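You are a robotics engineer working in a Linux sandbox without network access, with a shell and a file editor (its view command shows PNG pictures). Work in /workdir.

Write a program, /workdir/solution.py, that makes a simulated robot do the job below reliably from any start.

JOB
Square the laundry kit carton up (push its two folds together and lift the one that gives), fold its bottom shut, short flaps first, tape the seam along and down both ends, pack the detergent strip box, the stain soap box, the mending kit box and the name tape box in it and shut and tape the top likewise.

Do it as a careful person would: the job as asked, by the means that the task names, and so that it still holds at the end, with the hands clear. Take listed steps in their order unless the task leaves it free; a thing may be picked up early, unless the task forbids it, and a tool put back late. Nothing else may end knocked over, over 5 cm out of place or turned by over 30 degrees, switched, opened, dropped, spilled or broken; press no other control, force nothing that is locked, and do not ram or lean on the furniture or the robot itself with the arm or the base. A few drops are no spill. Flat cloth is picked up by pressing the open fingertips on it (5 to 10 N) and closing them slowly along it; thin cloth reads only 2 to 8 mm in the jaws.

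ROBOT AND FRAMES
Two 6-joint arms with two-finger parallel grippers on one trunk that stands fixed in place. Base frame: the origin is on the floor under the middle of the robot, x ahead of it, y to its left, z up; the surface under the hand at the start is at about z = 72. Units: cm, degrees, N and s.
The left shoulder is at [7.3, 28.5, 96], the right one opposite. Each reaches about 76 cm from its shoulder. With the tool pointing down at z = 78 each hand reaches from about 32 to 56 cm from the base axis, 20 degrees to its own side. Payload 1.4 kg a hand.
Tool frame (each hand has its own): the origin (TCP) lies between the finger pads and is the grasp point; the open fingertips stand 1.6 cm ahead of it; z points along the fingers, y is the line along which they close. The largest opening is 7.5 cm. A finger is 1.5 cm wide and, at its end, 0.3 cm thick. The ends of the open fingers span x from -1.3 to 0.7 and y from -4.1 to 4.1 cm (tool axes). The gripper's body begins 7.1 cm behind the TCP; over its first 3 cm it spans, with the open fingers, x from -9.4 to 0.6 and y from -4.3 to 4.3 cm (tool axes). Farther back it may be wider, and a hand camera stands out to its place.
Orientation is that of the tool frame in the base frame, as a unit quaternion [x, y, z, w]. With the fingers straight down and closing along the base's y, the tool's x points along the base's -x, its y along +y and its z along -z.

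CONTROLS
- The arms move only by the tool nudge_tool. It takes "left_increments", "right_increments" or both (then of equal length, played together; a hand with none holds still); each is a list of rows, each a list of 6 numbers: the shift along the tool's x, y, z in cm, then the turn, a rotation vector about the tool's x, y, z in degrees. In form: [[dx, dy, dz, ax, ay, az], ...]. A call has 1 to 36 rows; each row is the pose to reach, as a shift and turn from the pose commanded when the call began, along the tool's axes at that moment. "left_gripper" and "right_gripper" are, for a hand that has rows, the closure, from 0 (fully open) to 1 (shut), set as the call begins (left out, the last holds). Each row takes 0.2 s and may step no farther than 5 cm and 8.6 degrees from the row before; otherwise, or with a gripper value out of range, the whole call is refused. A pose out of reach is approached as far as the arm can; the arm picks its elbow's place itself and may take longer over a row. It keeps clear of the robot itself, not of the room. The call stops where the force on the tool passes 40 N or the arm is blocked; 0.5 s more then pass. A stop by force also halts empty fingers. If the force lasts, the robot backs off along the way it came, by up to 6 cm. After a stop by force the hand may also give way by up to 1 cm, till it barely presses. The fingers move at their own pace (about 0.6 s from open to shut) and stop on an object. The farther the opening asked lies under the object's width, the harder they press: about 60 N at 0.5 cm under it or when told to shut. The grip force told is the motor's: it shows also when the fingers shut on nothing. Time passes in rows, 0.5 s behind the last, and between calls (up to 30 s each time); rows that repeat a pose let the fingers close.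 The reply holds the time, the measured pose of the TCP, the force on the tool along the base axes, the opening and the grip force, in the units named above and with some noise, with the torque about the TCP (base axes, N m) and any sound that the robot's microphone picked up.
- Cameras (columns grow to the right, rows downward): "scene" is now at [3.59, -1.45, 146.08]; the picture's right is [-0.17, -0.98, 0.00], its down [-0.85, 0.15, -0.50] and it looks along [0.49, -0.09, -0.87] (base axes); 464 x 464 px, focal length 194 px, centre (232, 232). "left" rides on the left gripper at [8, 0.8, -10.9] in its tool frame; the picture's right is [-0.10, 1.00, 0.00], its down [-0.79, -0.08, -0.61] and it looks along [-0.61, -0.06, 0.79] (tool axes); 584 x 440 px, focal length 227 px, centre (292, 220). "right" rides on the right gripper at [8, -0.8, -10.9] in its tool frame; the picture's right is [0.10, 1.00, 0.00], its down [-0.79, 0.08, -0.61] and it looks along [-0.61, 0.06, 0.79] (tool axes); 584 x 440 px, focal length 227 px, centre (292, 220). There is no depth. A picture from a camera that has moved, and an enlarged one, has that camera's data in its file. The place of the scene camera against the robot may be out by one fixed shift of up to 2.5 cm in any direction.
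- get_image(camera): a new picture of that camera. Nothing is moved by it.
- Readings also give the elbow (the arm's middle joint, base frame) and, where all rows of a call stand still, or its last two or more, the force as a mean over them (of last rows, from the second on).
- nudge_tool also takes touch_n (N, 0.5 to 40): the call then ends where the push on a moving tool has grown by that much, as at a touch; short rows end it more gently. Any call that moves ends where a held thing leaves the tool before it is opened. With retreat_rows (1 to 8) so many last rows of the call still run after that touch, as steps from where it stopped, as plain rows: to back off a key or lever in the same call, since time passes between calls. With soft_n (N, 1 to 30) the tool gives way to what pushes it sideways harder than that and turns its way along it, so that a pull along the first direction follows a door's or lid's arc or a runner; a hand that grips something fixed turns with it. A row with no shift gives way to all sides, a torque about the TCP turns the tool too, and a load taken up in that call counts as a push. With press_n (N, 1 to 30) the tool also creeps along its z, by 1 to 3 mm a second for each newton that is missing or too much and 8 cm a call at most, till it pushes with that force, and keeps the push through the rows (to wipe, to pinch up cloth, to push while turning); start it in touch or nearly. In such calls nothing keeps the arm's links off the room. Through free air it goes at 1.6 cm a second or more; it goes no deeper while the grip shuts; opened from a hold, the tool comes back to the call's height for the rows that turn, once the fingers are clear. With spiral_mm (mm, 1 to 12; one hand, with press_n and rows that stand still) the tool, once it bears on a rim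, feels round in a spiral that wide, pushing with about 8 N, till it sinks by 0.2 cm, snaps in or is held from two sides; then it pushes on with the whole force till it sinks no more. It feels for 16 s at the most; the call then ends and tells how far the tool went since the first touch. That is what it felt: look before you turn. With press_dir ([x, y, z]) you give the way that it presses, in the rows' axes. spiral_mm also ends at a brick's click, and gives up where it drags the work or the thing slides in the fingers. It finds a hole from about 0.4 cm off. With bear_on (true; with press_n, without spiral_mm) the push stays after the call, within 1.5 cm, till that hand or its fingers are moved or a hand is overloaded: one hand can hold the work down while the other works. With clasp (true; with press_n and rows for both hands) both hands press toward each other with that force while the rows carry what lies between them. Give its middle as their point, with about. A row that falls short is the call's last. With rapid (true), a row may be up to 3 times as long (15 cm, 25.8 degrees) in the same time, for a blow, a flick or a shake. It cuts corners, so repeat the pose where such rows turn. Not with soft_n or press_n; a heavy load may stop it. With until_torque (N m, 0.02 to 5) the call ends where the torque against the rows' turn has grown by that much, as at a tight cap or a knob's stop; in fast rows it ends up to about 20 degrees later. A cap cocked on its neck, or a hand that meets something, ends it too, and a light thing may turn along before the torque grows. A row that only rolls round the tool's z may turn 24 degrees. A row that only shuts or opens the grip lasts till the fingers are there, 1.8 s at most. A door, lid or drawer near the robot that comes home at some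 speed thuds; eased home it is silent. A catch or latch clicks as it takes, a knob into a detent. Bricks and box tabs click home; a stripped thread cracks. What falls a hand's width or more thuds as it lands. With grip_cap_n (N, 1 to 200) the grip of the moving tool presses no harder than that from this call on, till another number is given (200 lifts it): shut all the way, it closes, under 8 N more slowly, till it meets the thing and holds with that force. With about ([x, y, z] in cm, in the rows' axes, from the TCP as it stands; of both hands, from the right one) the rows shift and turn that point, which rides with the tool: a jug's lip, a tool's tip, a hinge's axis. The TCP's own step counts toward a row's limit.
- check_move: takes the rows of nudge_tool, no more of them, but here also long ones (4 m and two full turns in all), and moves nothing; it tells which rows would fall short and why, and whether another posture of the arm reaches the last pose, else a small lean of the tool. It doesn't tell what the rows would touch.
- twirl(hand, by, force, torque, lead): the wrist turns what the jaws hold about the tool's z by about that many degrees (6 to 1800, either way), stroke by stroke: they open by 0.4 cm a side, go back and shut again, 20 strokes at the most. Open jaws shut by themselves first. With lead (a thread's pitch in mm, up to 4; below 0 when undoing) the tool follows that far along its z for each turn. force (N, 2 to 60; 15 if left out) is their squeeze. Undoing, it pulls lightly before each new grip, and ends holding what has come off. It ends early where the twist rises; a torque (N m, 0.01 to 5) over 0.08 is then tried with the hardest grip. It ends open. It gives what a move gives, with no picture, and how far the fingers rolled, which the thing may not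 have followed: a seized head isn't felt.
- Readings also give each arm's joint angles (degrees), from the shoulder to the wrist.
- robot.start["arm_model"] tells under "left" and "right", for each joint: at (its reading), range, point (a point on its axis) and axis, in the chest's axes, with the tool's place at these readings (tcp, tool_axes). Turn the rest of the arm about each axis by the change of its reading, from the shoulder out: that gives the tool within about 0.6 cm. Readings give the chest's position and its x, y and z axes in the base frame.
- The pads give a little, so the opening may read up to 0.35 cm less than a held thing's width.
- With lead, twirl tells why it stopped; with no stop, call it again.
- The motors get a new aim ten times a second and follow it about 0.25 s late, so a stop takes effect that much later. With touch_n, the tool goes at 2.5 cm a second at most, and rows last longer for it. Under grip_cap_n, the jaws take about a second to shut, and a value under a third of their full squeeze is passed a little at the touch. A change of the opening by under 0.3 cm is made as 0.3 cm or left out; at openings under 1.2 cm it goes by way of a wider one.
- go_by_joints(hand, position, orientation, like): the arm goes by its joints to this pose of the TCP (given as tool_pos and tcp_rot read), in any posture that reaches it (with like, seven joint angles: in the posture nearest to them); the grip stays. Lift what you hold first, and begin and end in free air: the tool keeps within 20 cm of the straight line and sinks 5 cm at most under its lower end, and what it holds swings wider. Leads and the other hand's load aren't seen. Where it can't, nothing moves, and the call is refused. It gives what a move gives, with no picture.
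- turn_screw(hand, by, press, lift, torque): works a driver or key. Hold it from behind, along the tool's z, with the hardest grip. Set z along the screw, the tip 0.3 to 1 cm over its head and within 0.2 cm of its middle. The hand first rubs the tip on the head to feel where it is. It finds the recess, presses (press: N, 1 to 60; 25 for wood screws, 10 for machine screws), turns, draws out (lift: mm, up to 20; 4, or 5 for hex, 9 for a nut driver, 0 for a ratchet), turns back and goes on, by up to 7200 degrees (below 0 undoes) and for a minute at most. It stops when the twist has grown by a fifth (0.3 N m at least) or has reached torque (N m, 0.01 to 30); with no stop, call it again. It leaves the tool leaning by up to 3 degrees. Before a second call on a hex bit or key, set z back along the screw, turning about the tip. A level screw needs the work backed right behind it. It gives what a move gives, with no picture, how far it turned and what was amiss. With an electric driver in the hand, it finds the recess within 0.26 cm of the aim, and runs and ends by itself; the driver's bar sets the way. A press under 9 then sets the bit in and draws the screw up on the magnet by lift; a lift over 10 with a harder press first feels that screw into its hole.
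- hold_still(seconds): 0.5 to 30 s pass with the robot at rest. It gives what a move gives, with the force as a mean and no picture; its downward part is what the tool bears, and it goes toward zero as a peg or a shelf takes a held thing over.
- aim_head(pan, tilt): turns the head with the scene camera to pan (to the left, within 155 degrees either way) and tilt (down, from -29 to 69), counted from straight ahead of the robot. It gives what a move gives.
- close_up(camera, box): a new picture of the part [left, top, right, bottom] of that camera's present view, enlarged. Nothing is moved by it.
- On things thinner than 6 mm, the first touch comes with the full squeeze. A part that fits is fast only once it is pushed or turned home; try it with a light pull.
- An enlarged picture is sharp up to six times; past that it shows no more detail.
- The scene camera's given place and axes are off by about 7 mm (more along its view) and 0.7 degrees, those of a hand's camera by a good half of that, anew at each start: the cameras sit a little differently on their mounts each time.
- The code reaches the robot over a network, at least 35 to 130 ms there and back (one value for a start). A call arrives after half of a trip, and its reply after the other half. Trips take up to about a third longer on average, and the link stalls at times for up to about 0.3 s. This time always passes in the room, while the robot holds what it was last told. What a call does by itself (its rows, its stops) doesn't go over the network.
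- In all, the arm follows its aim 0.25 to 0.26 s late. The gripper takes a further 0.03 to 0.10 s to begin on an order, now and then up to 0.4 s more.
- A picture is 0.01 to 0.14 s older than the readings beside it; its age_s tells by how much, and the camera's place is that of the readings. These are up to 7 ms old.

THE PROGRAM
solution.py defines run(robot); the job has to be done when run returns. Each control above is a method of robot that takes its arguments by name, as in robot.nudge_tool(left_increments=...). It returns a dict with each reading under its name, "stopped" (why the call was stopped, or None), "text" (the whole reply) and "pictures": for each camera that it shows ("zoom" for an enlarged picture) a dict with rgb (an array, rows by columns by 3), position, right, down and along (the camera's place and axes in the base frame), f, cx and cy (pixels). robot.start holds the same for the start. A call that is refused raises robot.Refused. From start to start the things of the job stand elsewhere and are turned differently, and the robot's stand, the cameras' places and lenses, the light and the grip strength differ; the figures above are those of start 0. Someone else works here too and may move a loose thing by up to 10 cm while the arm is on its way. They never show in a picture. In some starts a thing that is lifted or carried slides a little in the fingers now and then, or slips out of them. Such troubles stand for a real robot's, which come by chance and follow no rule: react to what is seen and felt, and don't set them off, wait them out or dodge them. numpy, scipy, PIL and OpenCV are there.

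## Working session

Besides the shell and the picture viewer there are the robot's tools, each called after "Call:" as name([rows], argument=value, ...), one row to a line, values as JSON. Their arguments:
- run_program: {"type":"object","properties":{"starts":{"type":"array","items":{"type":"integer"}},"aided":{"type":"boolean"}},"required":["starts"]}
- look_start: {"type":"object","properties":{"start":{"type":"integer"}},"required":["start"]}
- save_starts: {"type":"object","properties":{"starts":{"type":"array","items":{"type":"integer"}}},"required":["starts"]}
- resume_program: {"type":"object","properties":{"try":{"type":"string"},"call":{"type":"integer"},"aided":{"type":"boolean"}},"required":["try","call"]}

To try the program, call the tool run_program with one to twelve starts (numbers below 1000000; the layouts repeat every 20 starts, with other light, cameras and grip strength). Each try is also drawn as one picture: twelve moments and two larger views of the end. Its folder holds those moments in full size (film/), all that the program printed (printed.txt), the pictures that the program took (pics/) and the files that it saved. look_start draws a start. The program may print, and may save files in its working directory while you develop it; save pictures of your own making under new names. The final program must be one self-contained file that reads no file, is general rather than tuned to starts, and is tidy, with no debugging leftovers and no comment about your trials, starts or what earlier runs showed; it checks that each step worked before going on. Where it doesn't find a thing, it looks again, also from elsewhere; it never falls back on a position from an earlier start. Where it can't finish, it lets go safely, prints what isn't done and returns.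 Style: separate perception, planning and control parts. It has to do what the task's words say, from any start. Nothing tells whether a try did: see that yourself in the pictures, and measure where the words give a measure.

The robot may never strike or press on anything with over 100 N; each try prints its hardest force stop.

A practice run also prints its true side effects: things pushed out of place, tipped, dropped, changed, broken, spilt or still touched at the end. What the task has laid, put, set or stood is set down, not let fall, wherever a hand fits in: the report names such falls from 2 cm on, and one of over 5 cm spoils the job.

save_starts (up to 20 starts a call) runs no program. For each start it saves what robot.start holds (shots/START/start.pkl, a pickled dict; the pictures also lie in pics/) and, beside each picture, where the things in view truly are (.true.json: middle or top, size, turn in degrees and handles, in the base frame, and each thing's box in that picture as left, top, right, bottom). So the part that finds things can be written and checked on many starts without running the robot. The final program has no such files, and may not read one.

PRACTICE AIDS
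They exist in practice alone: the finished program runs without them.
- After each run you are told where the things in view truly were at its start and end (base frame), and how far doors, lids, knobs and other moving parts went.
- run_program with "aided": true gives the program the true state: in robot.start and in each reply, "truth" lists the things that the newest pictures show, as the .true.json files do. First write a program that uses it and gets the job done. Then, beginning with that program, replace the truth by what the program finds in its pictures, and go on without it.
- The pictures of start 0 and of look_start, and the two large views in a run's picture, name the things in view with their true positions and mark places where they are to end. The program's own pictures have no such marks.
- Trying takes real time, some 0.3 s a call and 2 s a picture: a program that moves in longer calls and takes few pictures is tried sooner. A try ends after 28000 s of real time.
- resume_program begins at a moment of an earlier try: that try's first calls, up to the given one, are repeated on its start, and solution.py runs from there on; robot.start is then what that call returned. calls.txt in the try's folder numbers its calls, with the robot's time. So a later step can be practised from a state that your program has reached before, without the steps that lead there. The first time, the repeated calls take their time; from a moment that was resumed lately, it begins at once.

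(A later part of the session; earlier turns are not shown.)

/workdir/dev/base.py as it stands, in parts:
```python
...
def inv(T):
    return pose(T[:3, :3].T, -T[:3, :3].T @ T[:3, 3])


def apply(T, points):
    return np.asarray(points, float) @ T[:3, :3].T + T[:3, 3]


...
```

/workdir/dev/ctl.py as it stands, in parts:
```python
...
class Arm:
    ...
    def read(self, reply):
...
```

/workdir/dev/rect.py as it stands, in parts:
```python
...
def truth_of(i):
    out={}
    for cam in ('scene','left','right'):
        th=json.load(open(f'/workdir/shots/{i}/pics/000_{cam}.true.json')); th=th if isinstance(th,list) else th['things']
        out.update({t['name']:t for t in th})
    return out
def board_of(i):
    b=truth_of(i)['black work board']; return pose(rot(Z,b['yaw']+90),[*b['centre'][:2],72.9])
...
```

```bash
cd /workdir; cat dev/y.py dev/tp.py dev/e22.py dev/e23.py dev/e24.py dev/e25.py dev/e26.py dev/rect.py dev/off.py; cat mont.py
```

```text
SHUT = np.vstack([np.linspace([xa, ya * s, 1.6], [xb, yb * s, -7.1], 18) for s in (1, -1)
                  for xa, xb, ya, yb in ((0.7, 0.6, 0.3, 2.0), (-1.0, -9.4, 0.3, 2.8))])


def bulge(R, toward, height):
    """How far the shut fingers stand out beyond their tip, toward a wall that rises `height` above the tip."""
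    p = (SHUT - TIP) @ R.T
    return float((p[p[:, 2] <= height] @ toward).max())


def poke(R, p, toward, height=2.5, gap_=0.0):
    return tip_at(R, np.asarray(p) - Z * height - toward * (bulge(R, toward, height) + gap_))


def spin_standing(g, c1, az1):
    S, H = standing(g); az0 = math.degrees(math.atan2(S[1, 0], S[0, 0])); c0 = S[:2, 3]
    az0 += 180 * round((az1 - az0) / 180); sense = np.sign(az1 - az0)
    n = max((X, -X, Y, -Y), key=lambda v: (rot(Z, (az0 + az1) / 2) @ v)[1])
    half = np.array([11.33, 7.85, 0]); w = np.cross(Z, n) * sense
    def at(k, o, s, out=0, up=0):
        A = pose(rot(Z, az0 + (az1 - az0) * s), [*(c0 * (1 - s) + np.array(c1) * s), 72.9])
        R = tool_down(o[0] + o[1] * s, o[2])
        return shifted(poke(R, apply(A, k * (n * half + w * (half - 2.5)) + H * Z), -k * A[:3, :3] @ n, 3, out), up * Z)
    opts = lambda k: [(0.05 * abs(l - 40) + .02 * abs(y - 75), [at(k, (-k * y, dy, l), 0, 2, 9)] + [at(k, (-k * y, dy, l), s) for s in (0, .5, 1)] + [at(k, (-k * y, dy, l), 1, 3, 10)], (-k * y, dy, l)) for y in range(30, 101, 15) for dy in (-20, 0, 20) for l in (25, 40, 50)]
    sc, ol, orr = best_pair(g, opts(1), opts(-1)); print('plan', sc, ol, orr)
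    hand = lambda k, *a: at(k, ol if k > 0 else orr, *a)
    g.move(left=hand(1, 0, 2, 9), right=hand(-1, 0, 2, 9), grip={'left': 1, 'right': 1})
    g.move(left=[hand(1, 0, 2), hand(1, 0)], right=[hand(-1, 0, 2), hand(-1, 0)], speed=8); show(g, 'touch')
    A = np.linspace(0, 1, 7)[1:]
    g.move(left=[hand(1, s) for s in A], right=[hand(-1, s) for s in A], speed=7, hold=1); show(g, 'spin')
    g.move(left=[hand(1, 1, 3), hand(1, 1, 3, 10)], right=[hand(-1, 1, 3), hand(-1, 1, 3, 10)], speed=12); show(g, 'spun')
    g.mark('spun')


REV = pose(tool_down(180, -10), [-9, -2.45, 2.3])


def stage_gun(g, G, G1):
    N = pose(tool_down(0, 10), [-9, -2.45, 2.3])
    T = G @ N
    g.travel(right=shifted(T, [0, 0, 12]), grip={'right': 0.3})
    g.move(right=T, speed=6, hold=3)
    g.move(right=T, grip={'right': 1}, hold=4)
    way = [shifted(between(G, G1, s) @ N, 3.5 * Z) for s in np.linspace(0, 1, 8)]
    g.move(right=way + [shifted(G1 @ N, 1.5 * Z)], speed=10)
    g.move(right=shifted(G1 @ N, -1 * Z), speed=2, touch_n=4)
    g.move(right=g.right.aim, grip={'right': 0.3}, hold=3)
    g.move(right=shifted(g.right.aim, 14 * Z))
    print([t for t in g.reply['truth'] if 'gun' in t['name']])
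    g.mark('staged')


def take_gun(g, G1):
    T = G1 @ REV
    g.travel(right=shifted(T, [0, 0, 12]), grip={'right': 0.3})
    g.move(right=T, speed=6, hold=3)
    g.move(right=T, grip={'right': 1}, hold=4)
    g.move(right=shifted(T, [0, 0, 20]), speed=8, hold=1); print('gun', g.right.width, g.right.q)
    g.mark('gun')

def taper(g, hold=REV):
    R=g.right
    S,H=standing(g); S=S if S[1,0]<0 else S@pose(rot(Z,180))
    top=H+.18; d=-S[:3,0]
    RT=apply(inv(hold),ROLLER); GT=apply(inv(hold),[-1,-1,2.9])
    def P(a,z,th,fa=0,fz=0,t=0):
        T=gun_at(apply(S,[a,t,top+z]),d,th,hold)
        T=R.kin.straining(T,4.7*Z,GT)
        return R.kin.straining(T,S[:3,:3]@[fa,0,fz],RT)
    def st(tag):
        p=apply(inv(S)@R.pose,RT)-[0,0,top]; u=(inv(S)@R.pose@inv(hold))[:3,0]; C=true_carton(g)
        f,tq=wrist_push(R,RT,[(4.7*Z,GT)])
        T=things(g); fl=[round(T[n]['now']) for n in ('c front bottom flap','c back bottom flap') if n in T]
        print(f"{tag} n={g.n} roller {p} th={math.degrees(math.atan2(-u[2],u[0])):.0f} C{apply(inv(S),C[:3,3])[:2].round(1)} tip{math.degrees((S[:3,:3].T@C[:3,0])[0]):.0f} {fl if min(fl+[90])<88 else ''} f{(S[:3,:3].T@f).round(1)} {g.reply.get('heard','')}")
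    return S,H,top,P,st


def wrist_push(arm, point, loads=()):
    """The force that the tool exerts at a point, from how far the three soft wrist joints trail their command."""
    q, aim = arm.kin.solve(arm.pose), arm.kin.solve(arm.aim)
    _, points, axes = arm.kin.chain(q)
    lever = lambda p: np.cross(axes[3:], apply(arm.pose, p) - points[3:]) / 100
    torques = (aim - q)[3:] * arm.kin.STIFFNESS[3:] - sum(lever(p) @ f for f, p in loads)
    J = lever(point)
    return np.linalg.solve(J.T @ J + 0.03 ** 2 * np.eye(3), J.T @ torques), torques

GUN = np.array([[-17.5,-2.45,2.9,1.9],[-14,-2.45,2.9,1.9],[-10.5,-2.45,2.9,1.9],[-6,-3.5,1,2.2],[11,-6,1.5,1.6],[11,-6,4.3,1.6],[5,-4,1.2,2.5],[5,-4,4.3,2.0],[9.5,-3,2.9,2]]+
               [[3*math.cos(a),3*math.sin(a),2.9,3.4] for a in np.radians(range(0,360,60))])
def run(robot):
    g=Rig(robot); R=g.right; L=g.left; g.VERBOSE=False
    g.resume('051_start18',54)
    spin_standing(g,(41,-7),-35); spin_standing(g,(41,-13),-80)
    G=pose(rot(Z,-1),[39.8,-6.2,72.9])@pose(None,[3.55,-32.25,0])
    G1=shifted(turned(G,Z,42,apply(G,[-3,0,0])),[0,-3,0])
    stage_gun(g,G,G1)
    S,H=standing(g); S=S if S[1,0]<0 else S@pose(rot(Z,180))
    hp=lambda z,f=0: L.kin.straining(S@tip_at(tool_down(5,45),[-6.5,0,H+z]),-f*Z,TIP)
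    g.move(left=hp(9),grip={'left':0})
    g.move(left=[hp(2),hp(.5,8)],speed=4,hold=1); show(g,'8')
    g.move(left=hp(.5,18),speed=4,hold=1); show(g,'18')
    g.mark('held')
    take_gun(g,G1); show(g,'gun')
def run(robot):
    g=Rig(robot); R=g.right; L=g.left; g.VERBOSE=False
    g.resume('057_start18',76)
    S,H,top,P,st=taper(g)
    sh=lambda n,a: g.shot(n,at=apply(S,[a,0,top-2]),size=26)
    g.travel(right=P(19,5,80)); g.move(right=P(16,-5,84),hold=2); st('beside')
    g.mark('beside')
    g.move(right=P(12.6,-5,84,-2),speed=3,hold=2); st('touch'); sh('a0',12)
    g.move(right=P(12.6,-5,84,-5),speed=3,hold=2); st('press')
    g.move(right=P(12.6,-.5,80,-5,2),speed=3,hold=1); st('up')
    g.move(right=[P(12.2,.9,78,-4,-2),P(11,1.25,76,-3,-7),P(8,1.25,72,-2,-8)],speed=3,hold=1); st('top')
    g.move(right=P(2,1.25,64,-1.5,-8),speed=3,hold=1); st('mid'); sh('a1',8)
    g.mark('mid')
    g.move(left=[shifted(L.aim,4*Z),pose(tool_down(-30,35),[42,28,100])],speed=10); st('left off')
    g.move(right=[P(-3,1.25,57,-1.5,-8),P(-9,1.25,50,-1.5,-8)],speed=3,hold=1); st('-9'); sh('a2',-10)
    g.mark('-9')
    for i,p in enumerate(((-11.5,1.25,48,-1.5,-5),(-13,.8,46,-1,-2),(-13.8,-1,45,0,-2),(-13.5,-4,44,0,-2),(-13.3,-7.5,44,0,-2))):
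        g.move(right=P(*p),speed=3,hold=1); st(str(p))
        if i>1: sh(f'a{1+i}',-11)
        g.mark()
def hand_look(g,name,side,eye,at,size=22):
    arm=g.arms[side]; T=look_pose(arm,np.array(eye,float),at)
    g.travel(**{side:T},hold=2)
    c=g.picture(side); u=c.project(np.array(at,float)); h=c.f*size/2/np.linalg.norm(np.array(at)-c.T[:3,3])
    z=g.picture(side,[max(0,u[0]-h),max(0,u[1]-h),min(584,u[0]+h),min(440,u[1]+h)])
    cv2.imwrite(name+'.png',z.rgb[...,::-1])

def run(robot):
    g=Rig(robot); R=g.right; L=g.left; g.VERBOSE=False
    g.resume('058_start18',98)
    S,H,top,P,st=taper(g)
    sh=lambda n,a: g.shot(n,at=apply(S,[a,0,top-2]),size=26)
    sh('a0',6)
    for i,p in enumerate(((-13.3,-7.5,52,1,-2),(-13.3,-7.5,58,1,-2),(-13.6,-7.5,64,1,-2),(-14,-7.5,70,1,-2),(-14,-9,70,1,-2),(-19,-9,60))):
        g.move(right=P(*p),speed=3,spin=15,hold=1); st(str(p)); g.mark()
        if i in (1,3): sh(f'a{1+i//2}',-11)
    g.move(right=[P(-19,5,60),P(20,10,80)],speed=10); sh('a3',-8)
    hand_look(g,'a4','left',apply(S,[-30,8,24]),apply(S,[-11,0,15]))
    g.mark('cut')
def run(robot):
    g=Rig(robot); R=g.right; L=g.left; g.VERBOSE=False
    g.resume('059_start18',113)
    S,H,top,P,st=taper(g)
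    sh=lambda n,a: g.shot(n,at=apply(S,[a,0,top-2]),size=34)
    g.travel(left=pose(tool_down(-30,35),[42,32,100]))
    mv=lambda *p,**k: g.move(right=P(*p,**k),speed=4,hold=1)
    print('ramp of force')
    g.move(right=P(8,4,60),hold=1)
    for i,a in enumerate(range(8,1,-1)):
        mv(a,.3,60,0,-1.5-i); st(f'{a} {1.5+i}')
    mv(2,13,60); st('up')
    print('wall')
    g.move(right=[P(-16,8,45),P(-16,-.5,43)],hold=1)
    for p in ((-14,-.5,43),(-13,-.5,43),(-12,-.5,43),(-11,-.5,43),(-11,-2,43),(-11,-4,43),(-11,-6,43),(-16,-6,43)):
        mv(*p); st(str(p))
    g.move(right=[P(-19,8,60),P(24,10,80)]); st('away'); sh('a0',0)
    g.mark('done')
def keep(g,name,c):
    import pickle
    cv2.imwrite(name+'.png',c.rgb[...,::-1])
    pickle.dump(dict(T=c.T,f=c.f,centre=c.centre,truth=c.truth,left=g.left.pose,right=g.right.pose,ql=g.left.q,qr=g.right.q,al=g.left.aim,ar=g.right.aim),open(name+'.pkl','wb'))

def run(robot):
    g=Rig(robot); g.VERBOSE=False; rng=np.random.default_rng(1)
    park={'left':pose(tool_down(35,25),[28,48,102]),'right':pose(tool_down(-35,25),[28,-52,102])}
    g.move(left=shifted(g.left.aim,[0,0,102-g.left.aim[2,3]]),right=shifted(g.right.aim,[0,0,102-g.right.aim[2,3]]))
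    g.travel(**park,hold=2)
    c=g.picture('scene'); keep(g,'s',c)
    at=np.array([t for t in c.truth if t['name'].endswith('left wall')][0]['centre'])+[0,-3,0]
    for side in ('left','right'):
        arm=g.arms[side]; n=0
        while n<7:
            R=tool_down(rng.uniform(-100,100),rng.uniform(-10,45))@rot(X,rng.uniform(-15,15))
            C=(pose(R)@CAM[side]); d=C[:3,:3]@unit([0,-.45,1])
            if d[2]>-.5: continue
            T=pose(R,at+d*(rng.uniform(104,116)-at[2])/d[2]-C[:3,3])
            if room_left(arm.kin,T,7.5)<3.5 or T[2,3]<92 or T[0,3]>52 or abs(arm.kin.solve(T)[0]-(-35 if side=='left' else 15))>35: continue
            g.travel(**{side:T},hold=2); keep(g,f'{side[0]}{n}',g.picture(side)); n+=1
        g.travel(**{side:park[side]})
exec(open('/workdir/dev/off.py').read())
import json
def truth_of(i):
    out={}
    for cam in ('scene','left','right'):
        th=json.load(open(f'/workdir/shots/{i}/pics/000_{cam}.true.json')); th=th if isinstance(th,list) else th['things']
        out.update({t['name']:t for t in th})
    return out
def board_of(i):
    b=truth_of(i)['black work board']; return pose(rot(Z,b['yaw']+90),[*b['centre'][:2],72.9])
if __name__=='__main__':
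  ims=[]
  for i in (0,13,23,26,30,34):
    d=pickle.load(open(f'shots/{i}/start.pkl','rb')); c=Camera(d['pictures']['scene']); B=board_of(i)
    xs,ys=np.meshgrid(np.arange(80,-30,-1/3),np.arange(80,-80,-1/3),indexing='ij')
    u=c.project(apply(B,np.stack([xs,ys,xs*0-.9],-1))).astype(np.float32)
    im=cv2.remap(c.rgb,u[...,0],u[...,1],cv2.INTER_LINEAR)
    for y in (-60,-50,50,60): im[::4,int((80-y)*3)]=(0,255,0)
    for x in (-20,0,60): im[int((80-x)*3),::4]=(0,255,0)
    ims.append(im)
  cv2.imwrite('v/m.png',np.vstack([np.hstack(ims[:3]),np.hstack(ims[3:])])[...,::-1])
import sys,itertools,pickle; sys.path.insert(0,'/workdir/dev')
from kin_test import *
for f in ('ctl','plan','x'): exec(open(f'/workdir/dev/{f}.py').read())
import sys
from PIL import Image, ImageDraw
def mont(files,out='v/m.png',cols=3,w=None):
    ims=[Image.open(f).convert('RGB') for f in files]
    if w: ims=[im.resize((w,int(im.height*w/im.width)),Image.LANCZOS) for im in ims]
    W=max(i.width for i in ims);H=max(i.height for i in ims)
    cols=min(cols,len(ims))
    M=Image.new('RGB',(W*cols,H*((len(ims)+cols-1)//cols)))
    for j,im in enumerate(ims):
        ImageDraw.Draw(im).text((3,3),files[j].split('/')[-1],fill=(255,0,255))
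        M.paste(im,(W*(j%cols),H*(j//cols)))
    M.save(out)
if __name__=='__main__':
    a=sys.argv[1:]
    mont(a[2:],cols=int(a[0]),w=int(a[1]) or None)
```

```bash
cd /workdir; ls shots/18 shots/18/pics; python3 mont.py 5 400 $(for i in 0 1 2 3 4 5 6 7 8 9 10 11 12 13 14 15 16 17 18 19; do ls shots/$i/pics/*scene.png; done)
```

```text
shots/18:
pics
start.pkl

shots/18/pics:
000_left.json
000_left.png
000_left.true.json
000_right.json
000_right.png
000_right.true.json
000_scene.json
000_scene.png
000_scene.true.json
```

View /workdir/v/m.png

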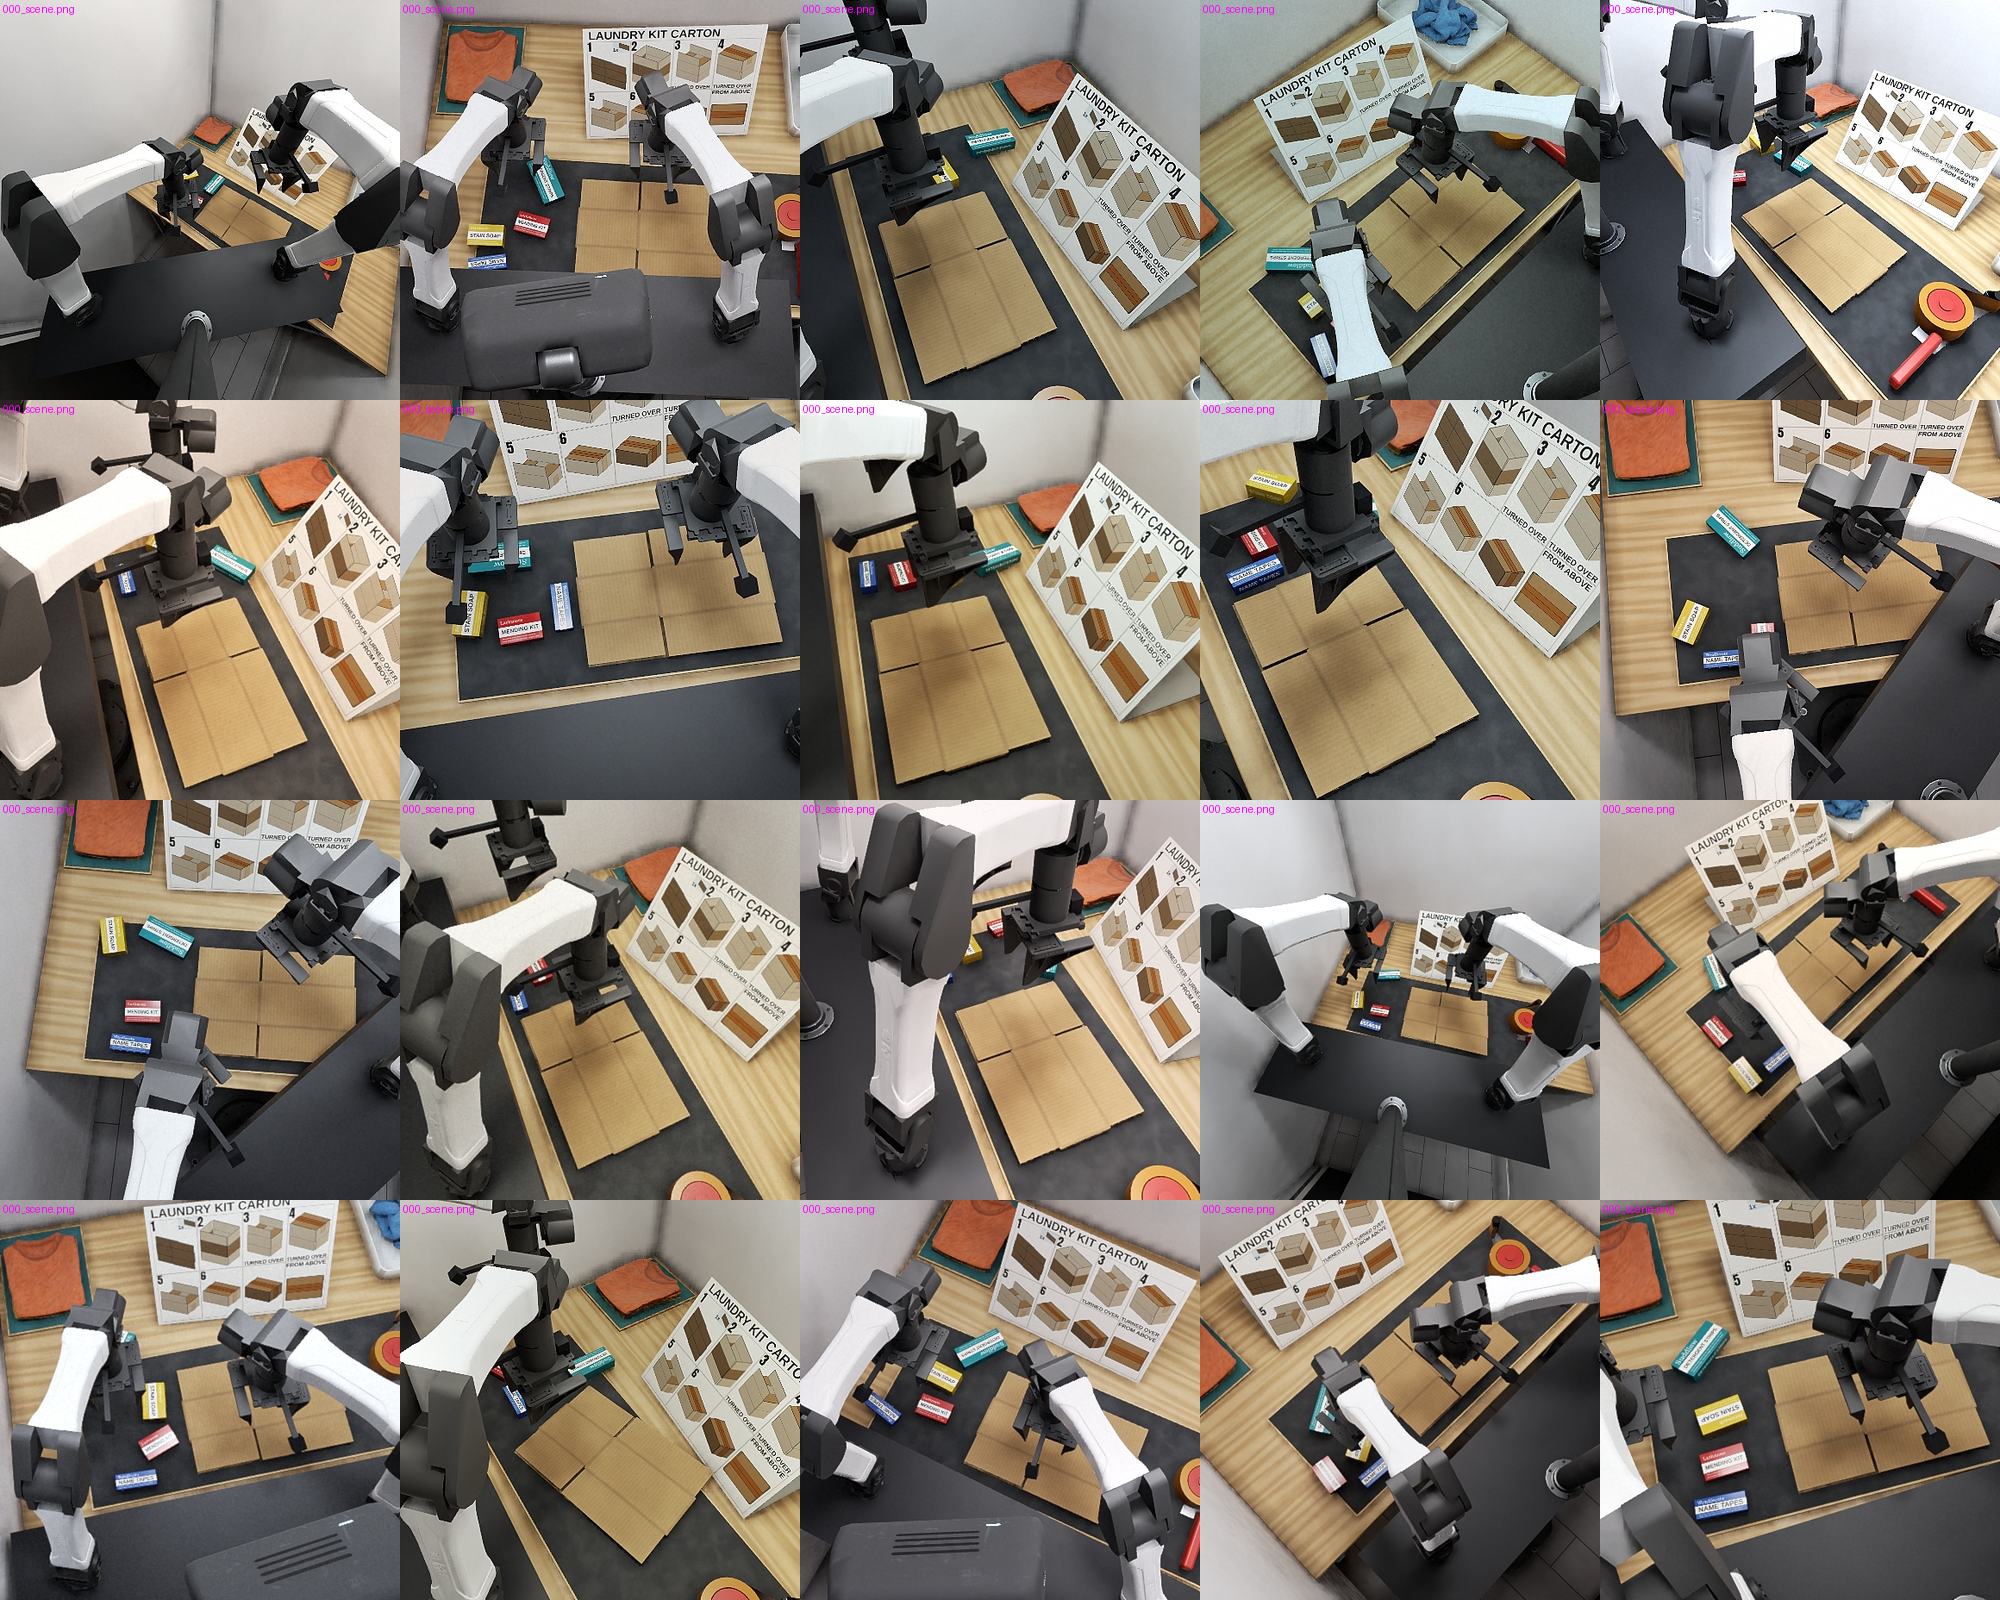

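```bash
cd /workdir; cat dev/kin_test.py; cat > dev/s_obs.py <<'E'
exec(open('/workdir/dev/rect.py').read().split("if __name__")[0])
seen=set()
for i in range(20):
    T={**truth_of(i),**truth_of(i+20)}; B=board_of(i); s=f'{i}'
    for n,t in T.items():
        if n not in seen and 'carton' not in n: seen.add(n); print('   ',t)
        if any(k in n for k in ('leaf','tray','sheet','gun')) or n=='laundry kit carton':
            s+=f" {n[-7:]} {apply(inv(B),t['centre'])[:2].round(1)} {(t['yaw']-math.degrees(math.atan2(B[1,0],B[0,0]))+180)%360-180:.0f}"
    print(s)
E
python3 dev/s_obs.py | cut -c1-330; grep -h "spin_tube\|stand_up" dev/e1*.py | head
```

```text
import pickle,sys
sys.path.insert(0,'/workdir/dev')
from base import *
np.set_printoptions(precision=2,suppress=True,linewidth=160)
d=pickle.load(open('/workdir/shots/1/start.pkl','rb'))
K={s:Kinematics(d['arm_model'][s],np.array(d['chest position'])) for s in ('left','right')}
if __name__=='__main__':
  rng=np.random.default_rng(0)
  for s in K:
    k=K[s]
    for i in range(6):
        q=np.array([rng.uniform(-60,60),rng.uniform(-20,60),rng.uniform(50,150),rng.uniform(-80,60),rng.uniform(20,160),rng.uniform(-110,110)])
        print(q,k.solve(k.forward(q))-q)
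    {'name': 'detergent strip box', 'centre': [51.0, -18.0, 74.3], 'size': [12.0, 5.5, 2.8], 'yaw': -47.0, 'tilt': 0, 'foot_top_z': [72.9, 75.7], 'box': [305, 211, 343, 258]}
    {'name': 'stain soap box', 'centre': [59.0, -6.1, 74.4], 'size': [8.5, 5.2, 3.0], 'yaw': 102.0, 'tilt': 0, 'foot_top_z': [72.9, 75.9], 'box': [392, 245, 401, 255]}
    {'name': 'mending kit box', 'centre': [43.9, -6.5, 74.0], 'size': [8.0, 5.0, 2.2], 'yaw': 53.0, 'tilt': 0, 'foot_top_z': [72.9, 75.1], 'box': [371, 183, 419, 225]}
    {'name': 'name tape box', 'centre': [51.1, 6.4, 74.1], 'size': [9.0, 3.4, 2.4], 'yaw': 61.0, 'tilt': 0, 'foot_top_z': [72.9, 75.3], 'box': [422, 216, 467, 248]}
    {'name': 'black work board', 'centre': [29.0, -27.9, 72.4], 'size': [88.0, 34.0, 0.9], 'yaw': -137.0, 'tilt': 0, 'foot_top_z': [72.0, 72.9], 'box': [0, 0, 480, 283]}
    {'name': 'red tape gun', 'centre': [5.2, -50.7, 75.8], 'size': [30.7, 12.5, 5.8], 'yaw': -47.0, 'tilt': 0, 'foot_top_z': [72.9, 78.7], 'handles': [[-2.5, -45.1, 75.8]], 'box': [83, 0, 116, 4]}
0 leaflet [33.1  5.4] -95 ape gun [  0.4 -33. ] 0  carton [-1.   8.5] -90
1  carton [-1.   8.6] -90 leaflet [34.8 -0.8] -84
2  carton [-0.9  8.5] -90
3  carton [-0.9  8.5] -90 leaflet [31.3 -2.6] -97
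4  carton [-1.   8.5] -90
5  carton [-1.   8.5] -90 leaflet [30.8  4.9] -90
6  carton [-0.9  8.5] -90 leaflet [32.3  9.5] -86
7  carton [-1.1  8.6] -90
8  carton [-1.   8.5] -90
9 leaflet [33.7 -4.8] -99 ape gun [  0.4 -33. ] 0
10 leaflet [36.2  7.6] -89 ape gun [  0.3 -33. ] 0
11  carton [-1.   8.5] -90 leaflet [34.3 10.7] -75
12  carton [-1.   8.5] -90
13  carton [-0.9  8.5] -90 leaflet [29.7  0.8] -89
14  carton [-1.   8.5] -90 ape gun [  0.4 -33. ] 0
15  carton [-1.   8.5] -90
16  carton [ 2.3 11.2] -75
17  carton [-1.1  8.5] -90 ape gun [  0.5 -32.9] 0
18  carton [-0.9  8.5] -90 ape gun [  0.5 -33. ] 0
19  carton [-0.9  8.5] -90 leaflet [30.9  1.8] -87 ape gun [  0.2 -33. ] 0
```

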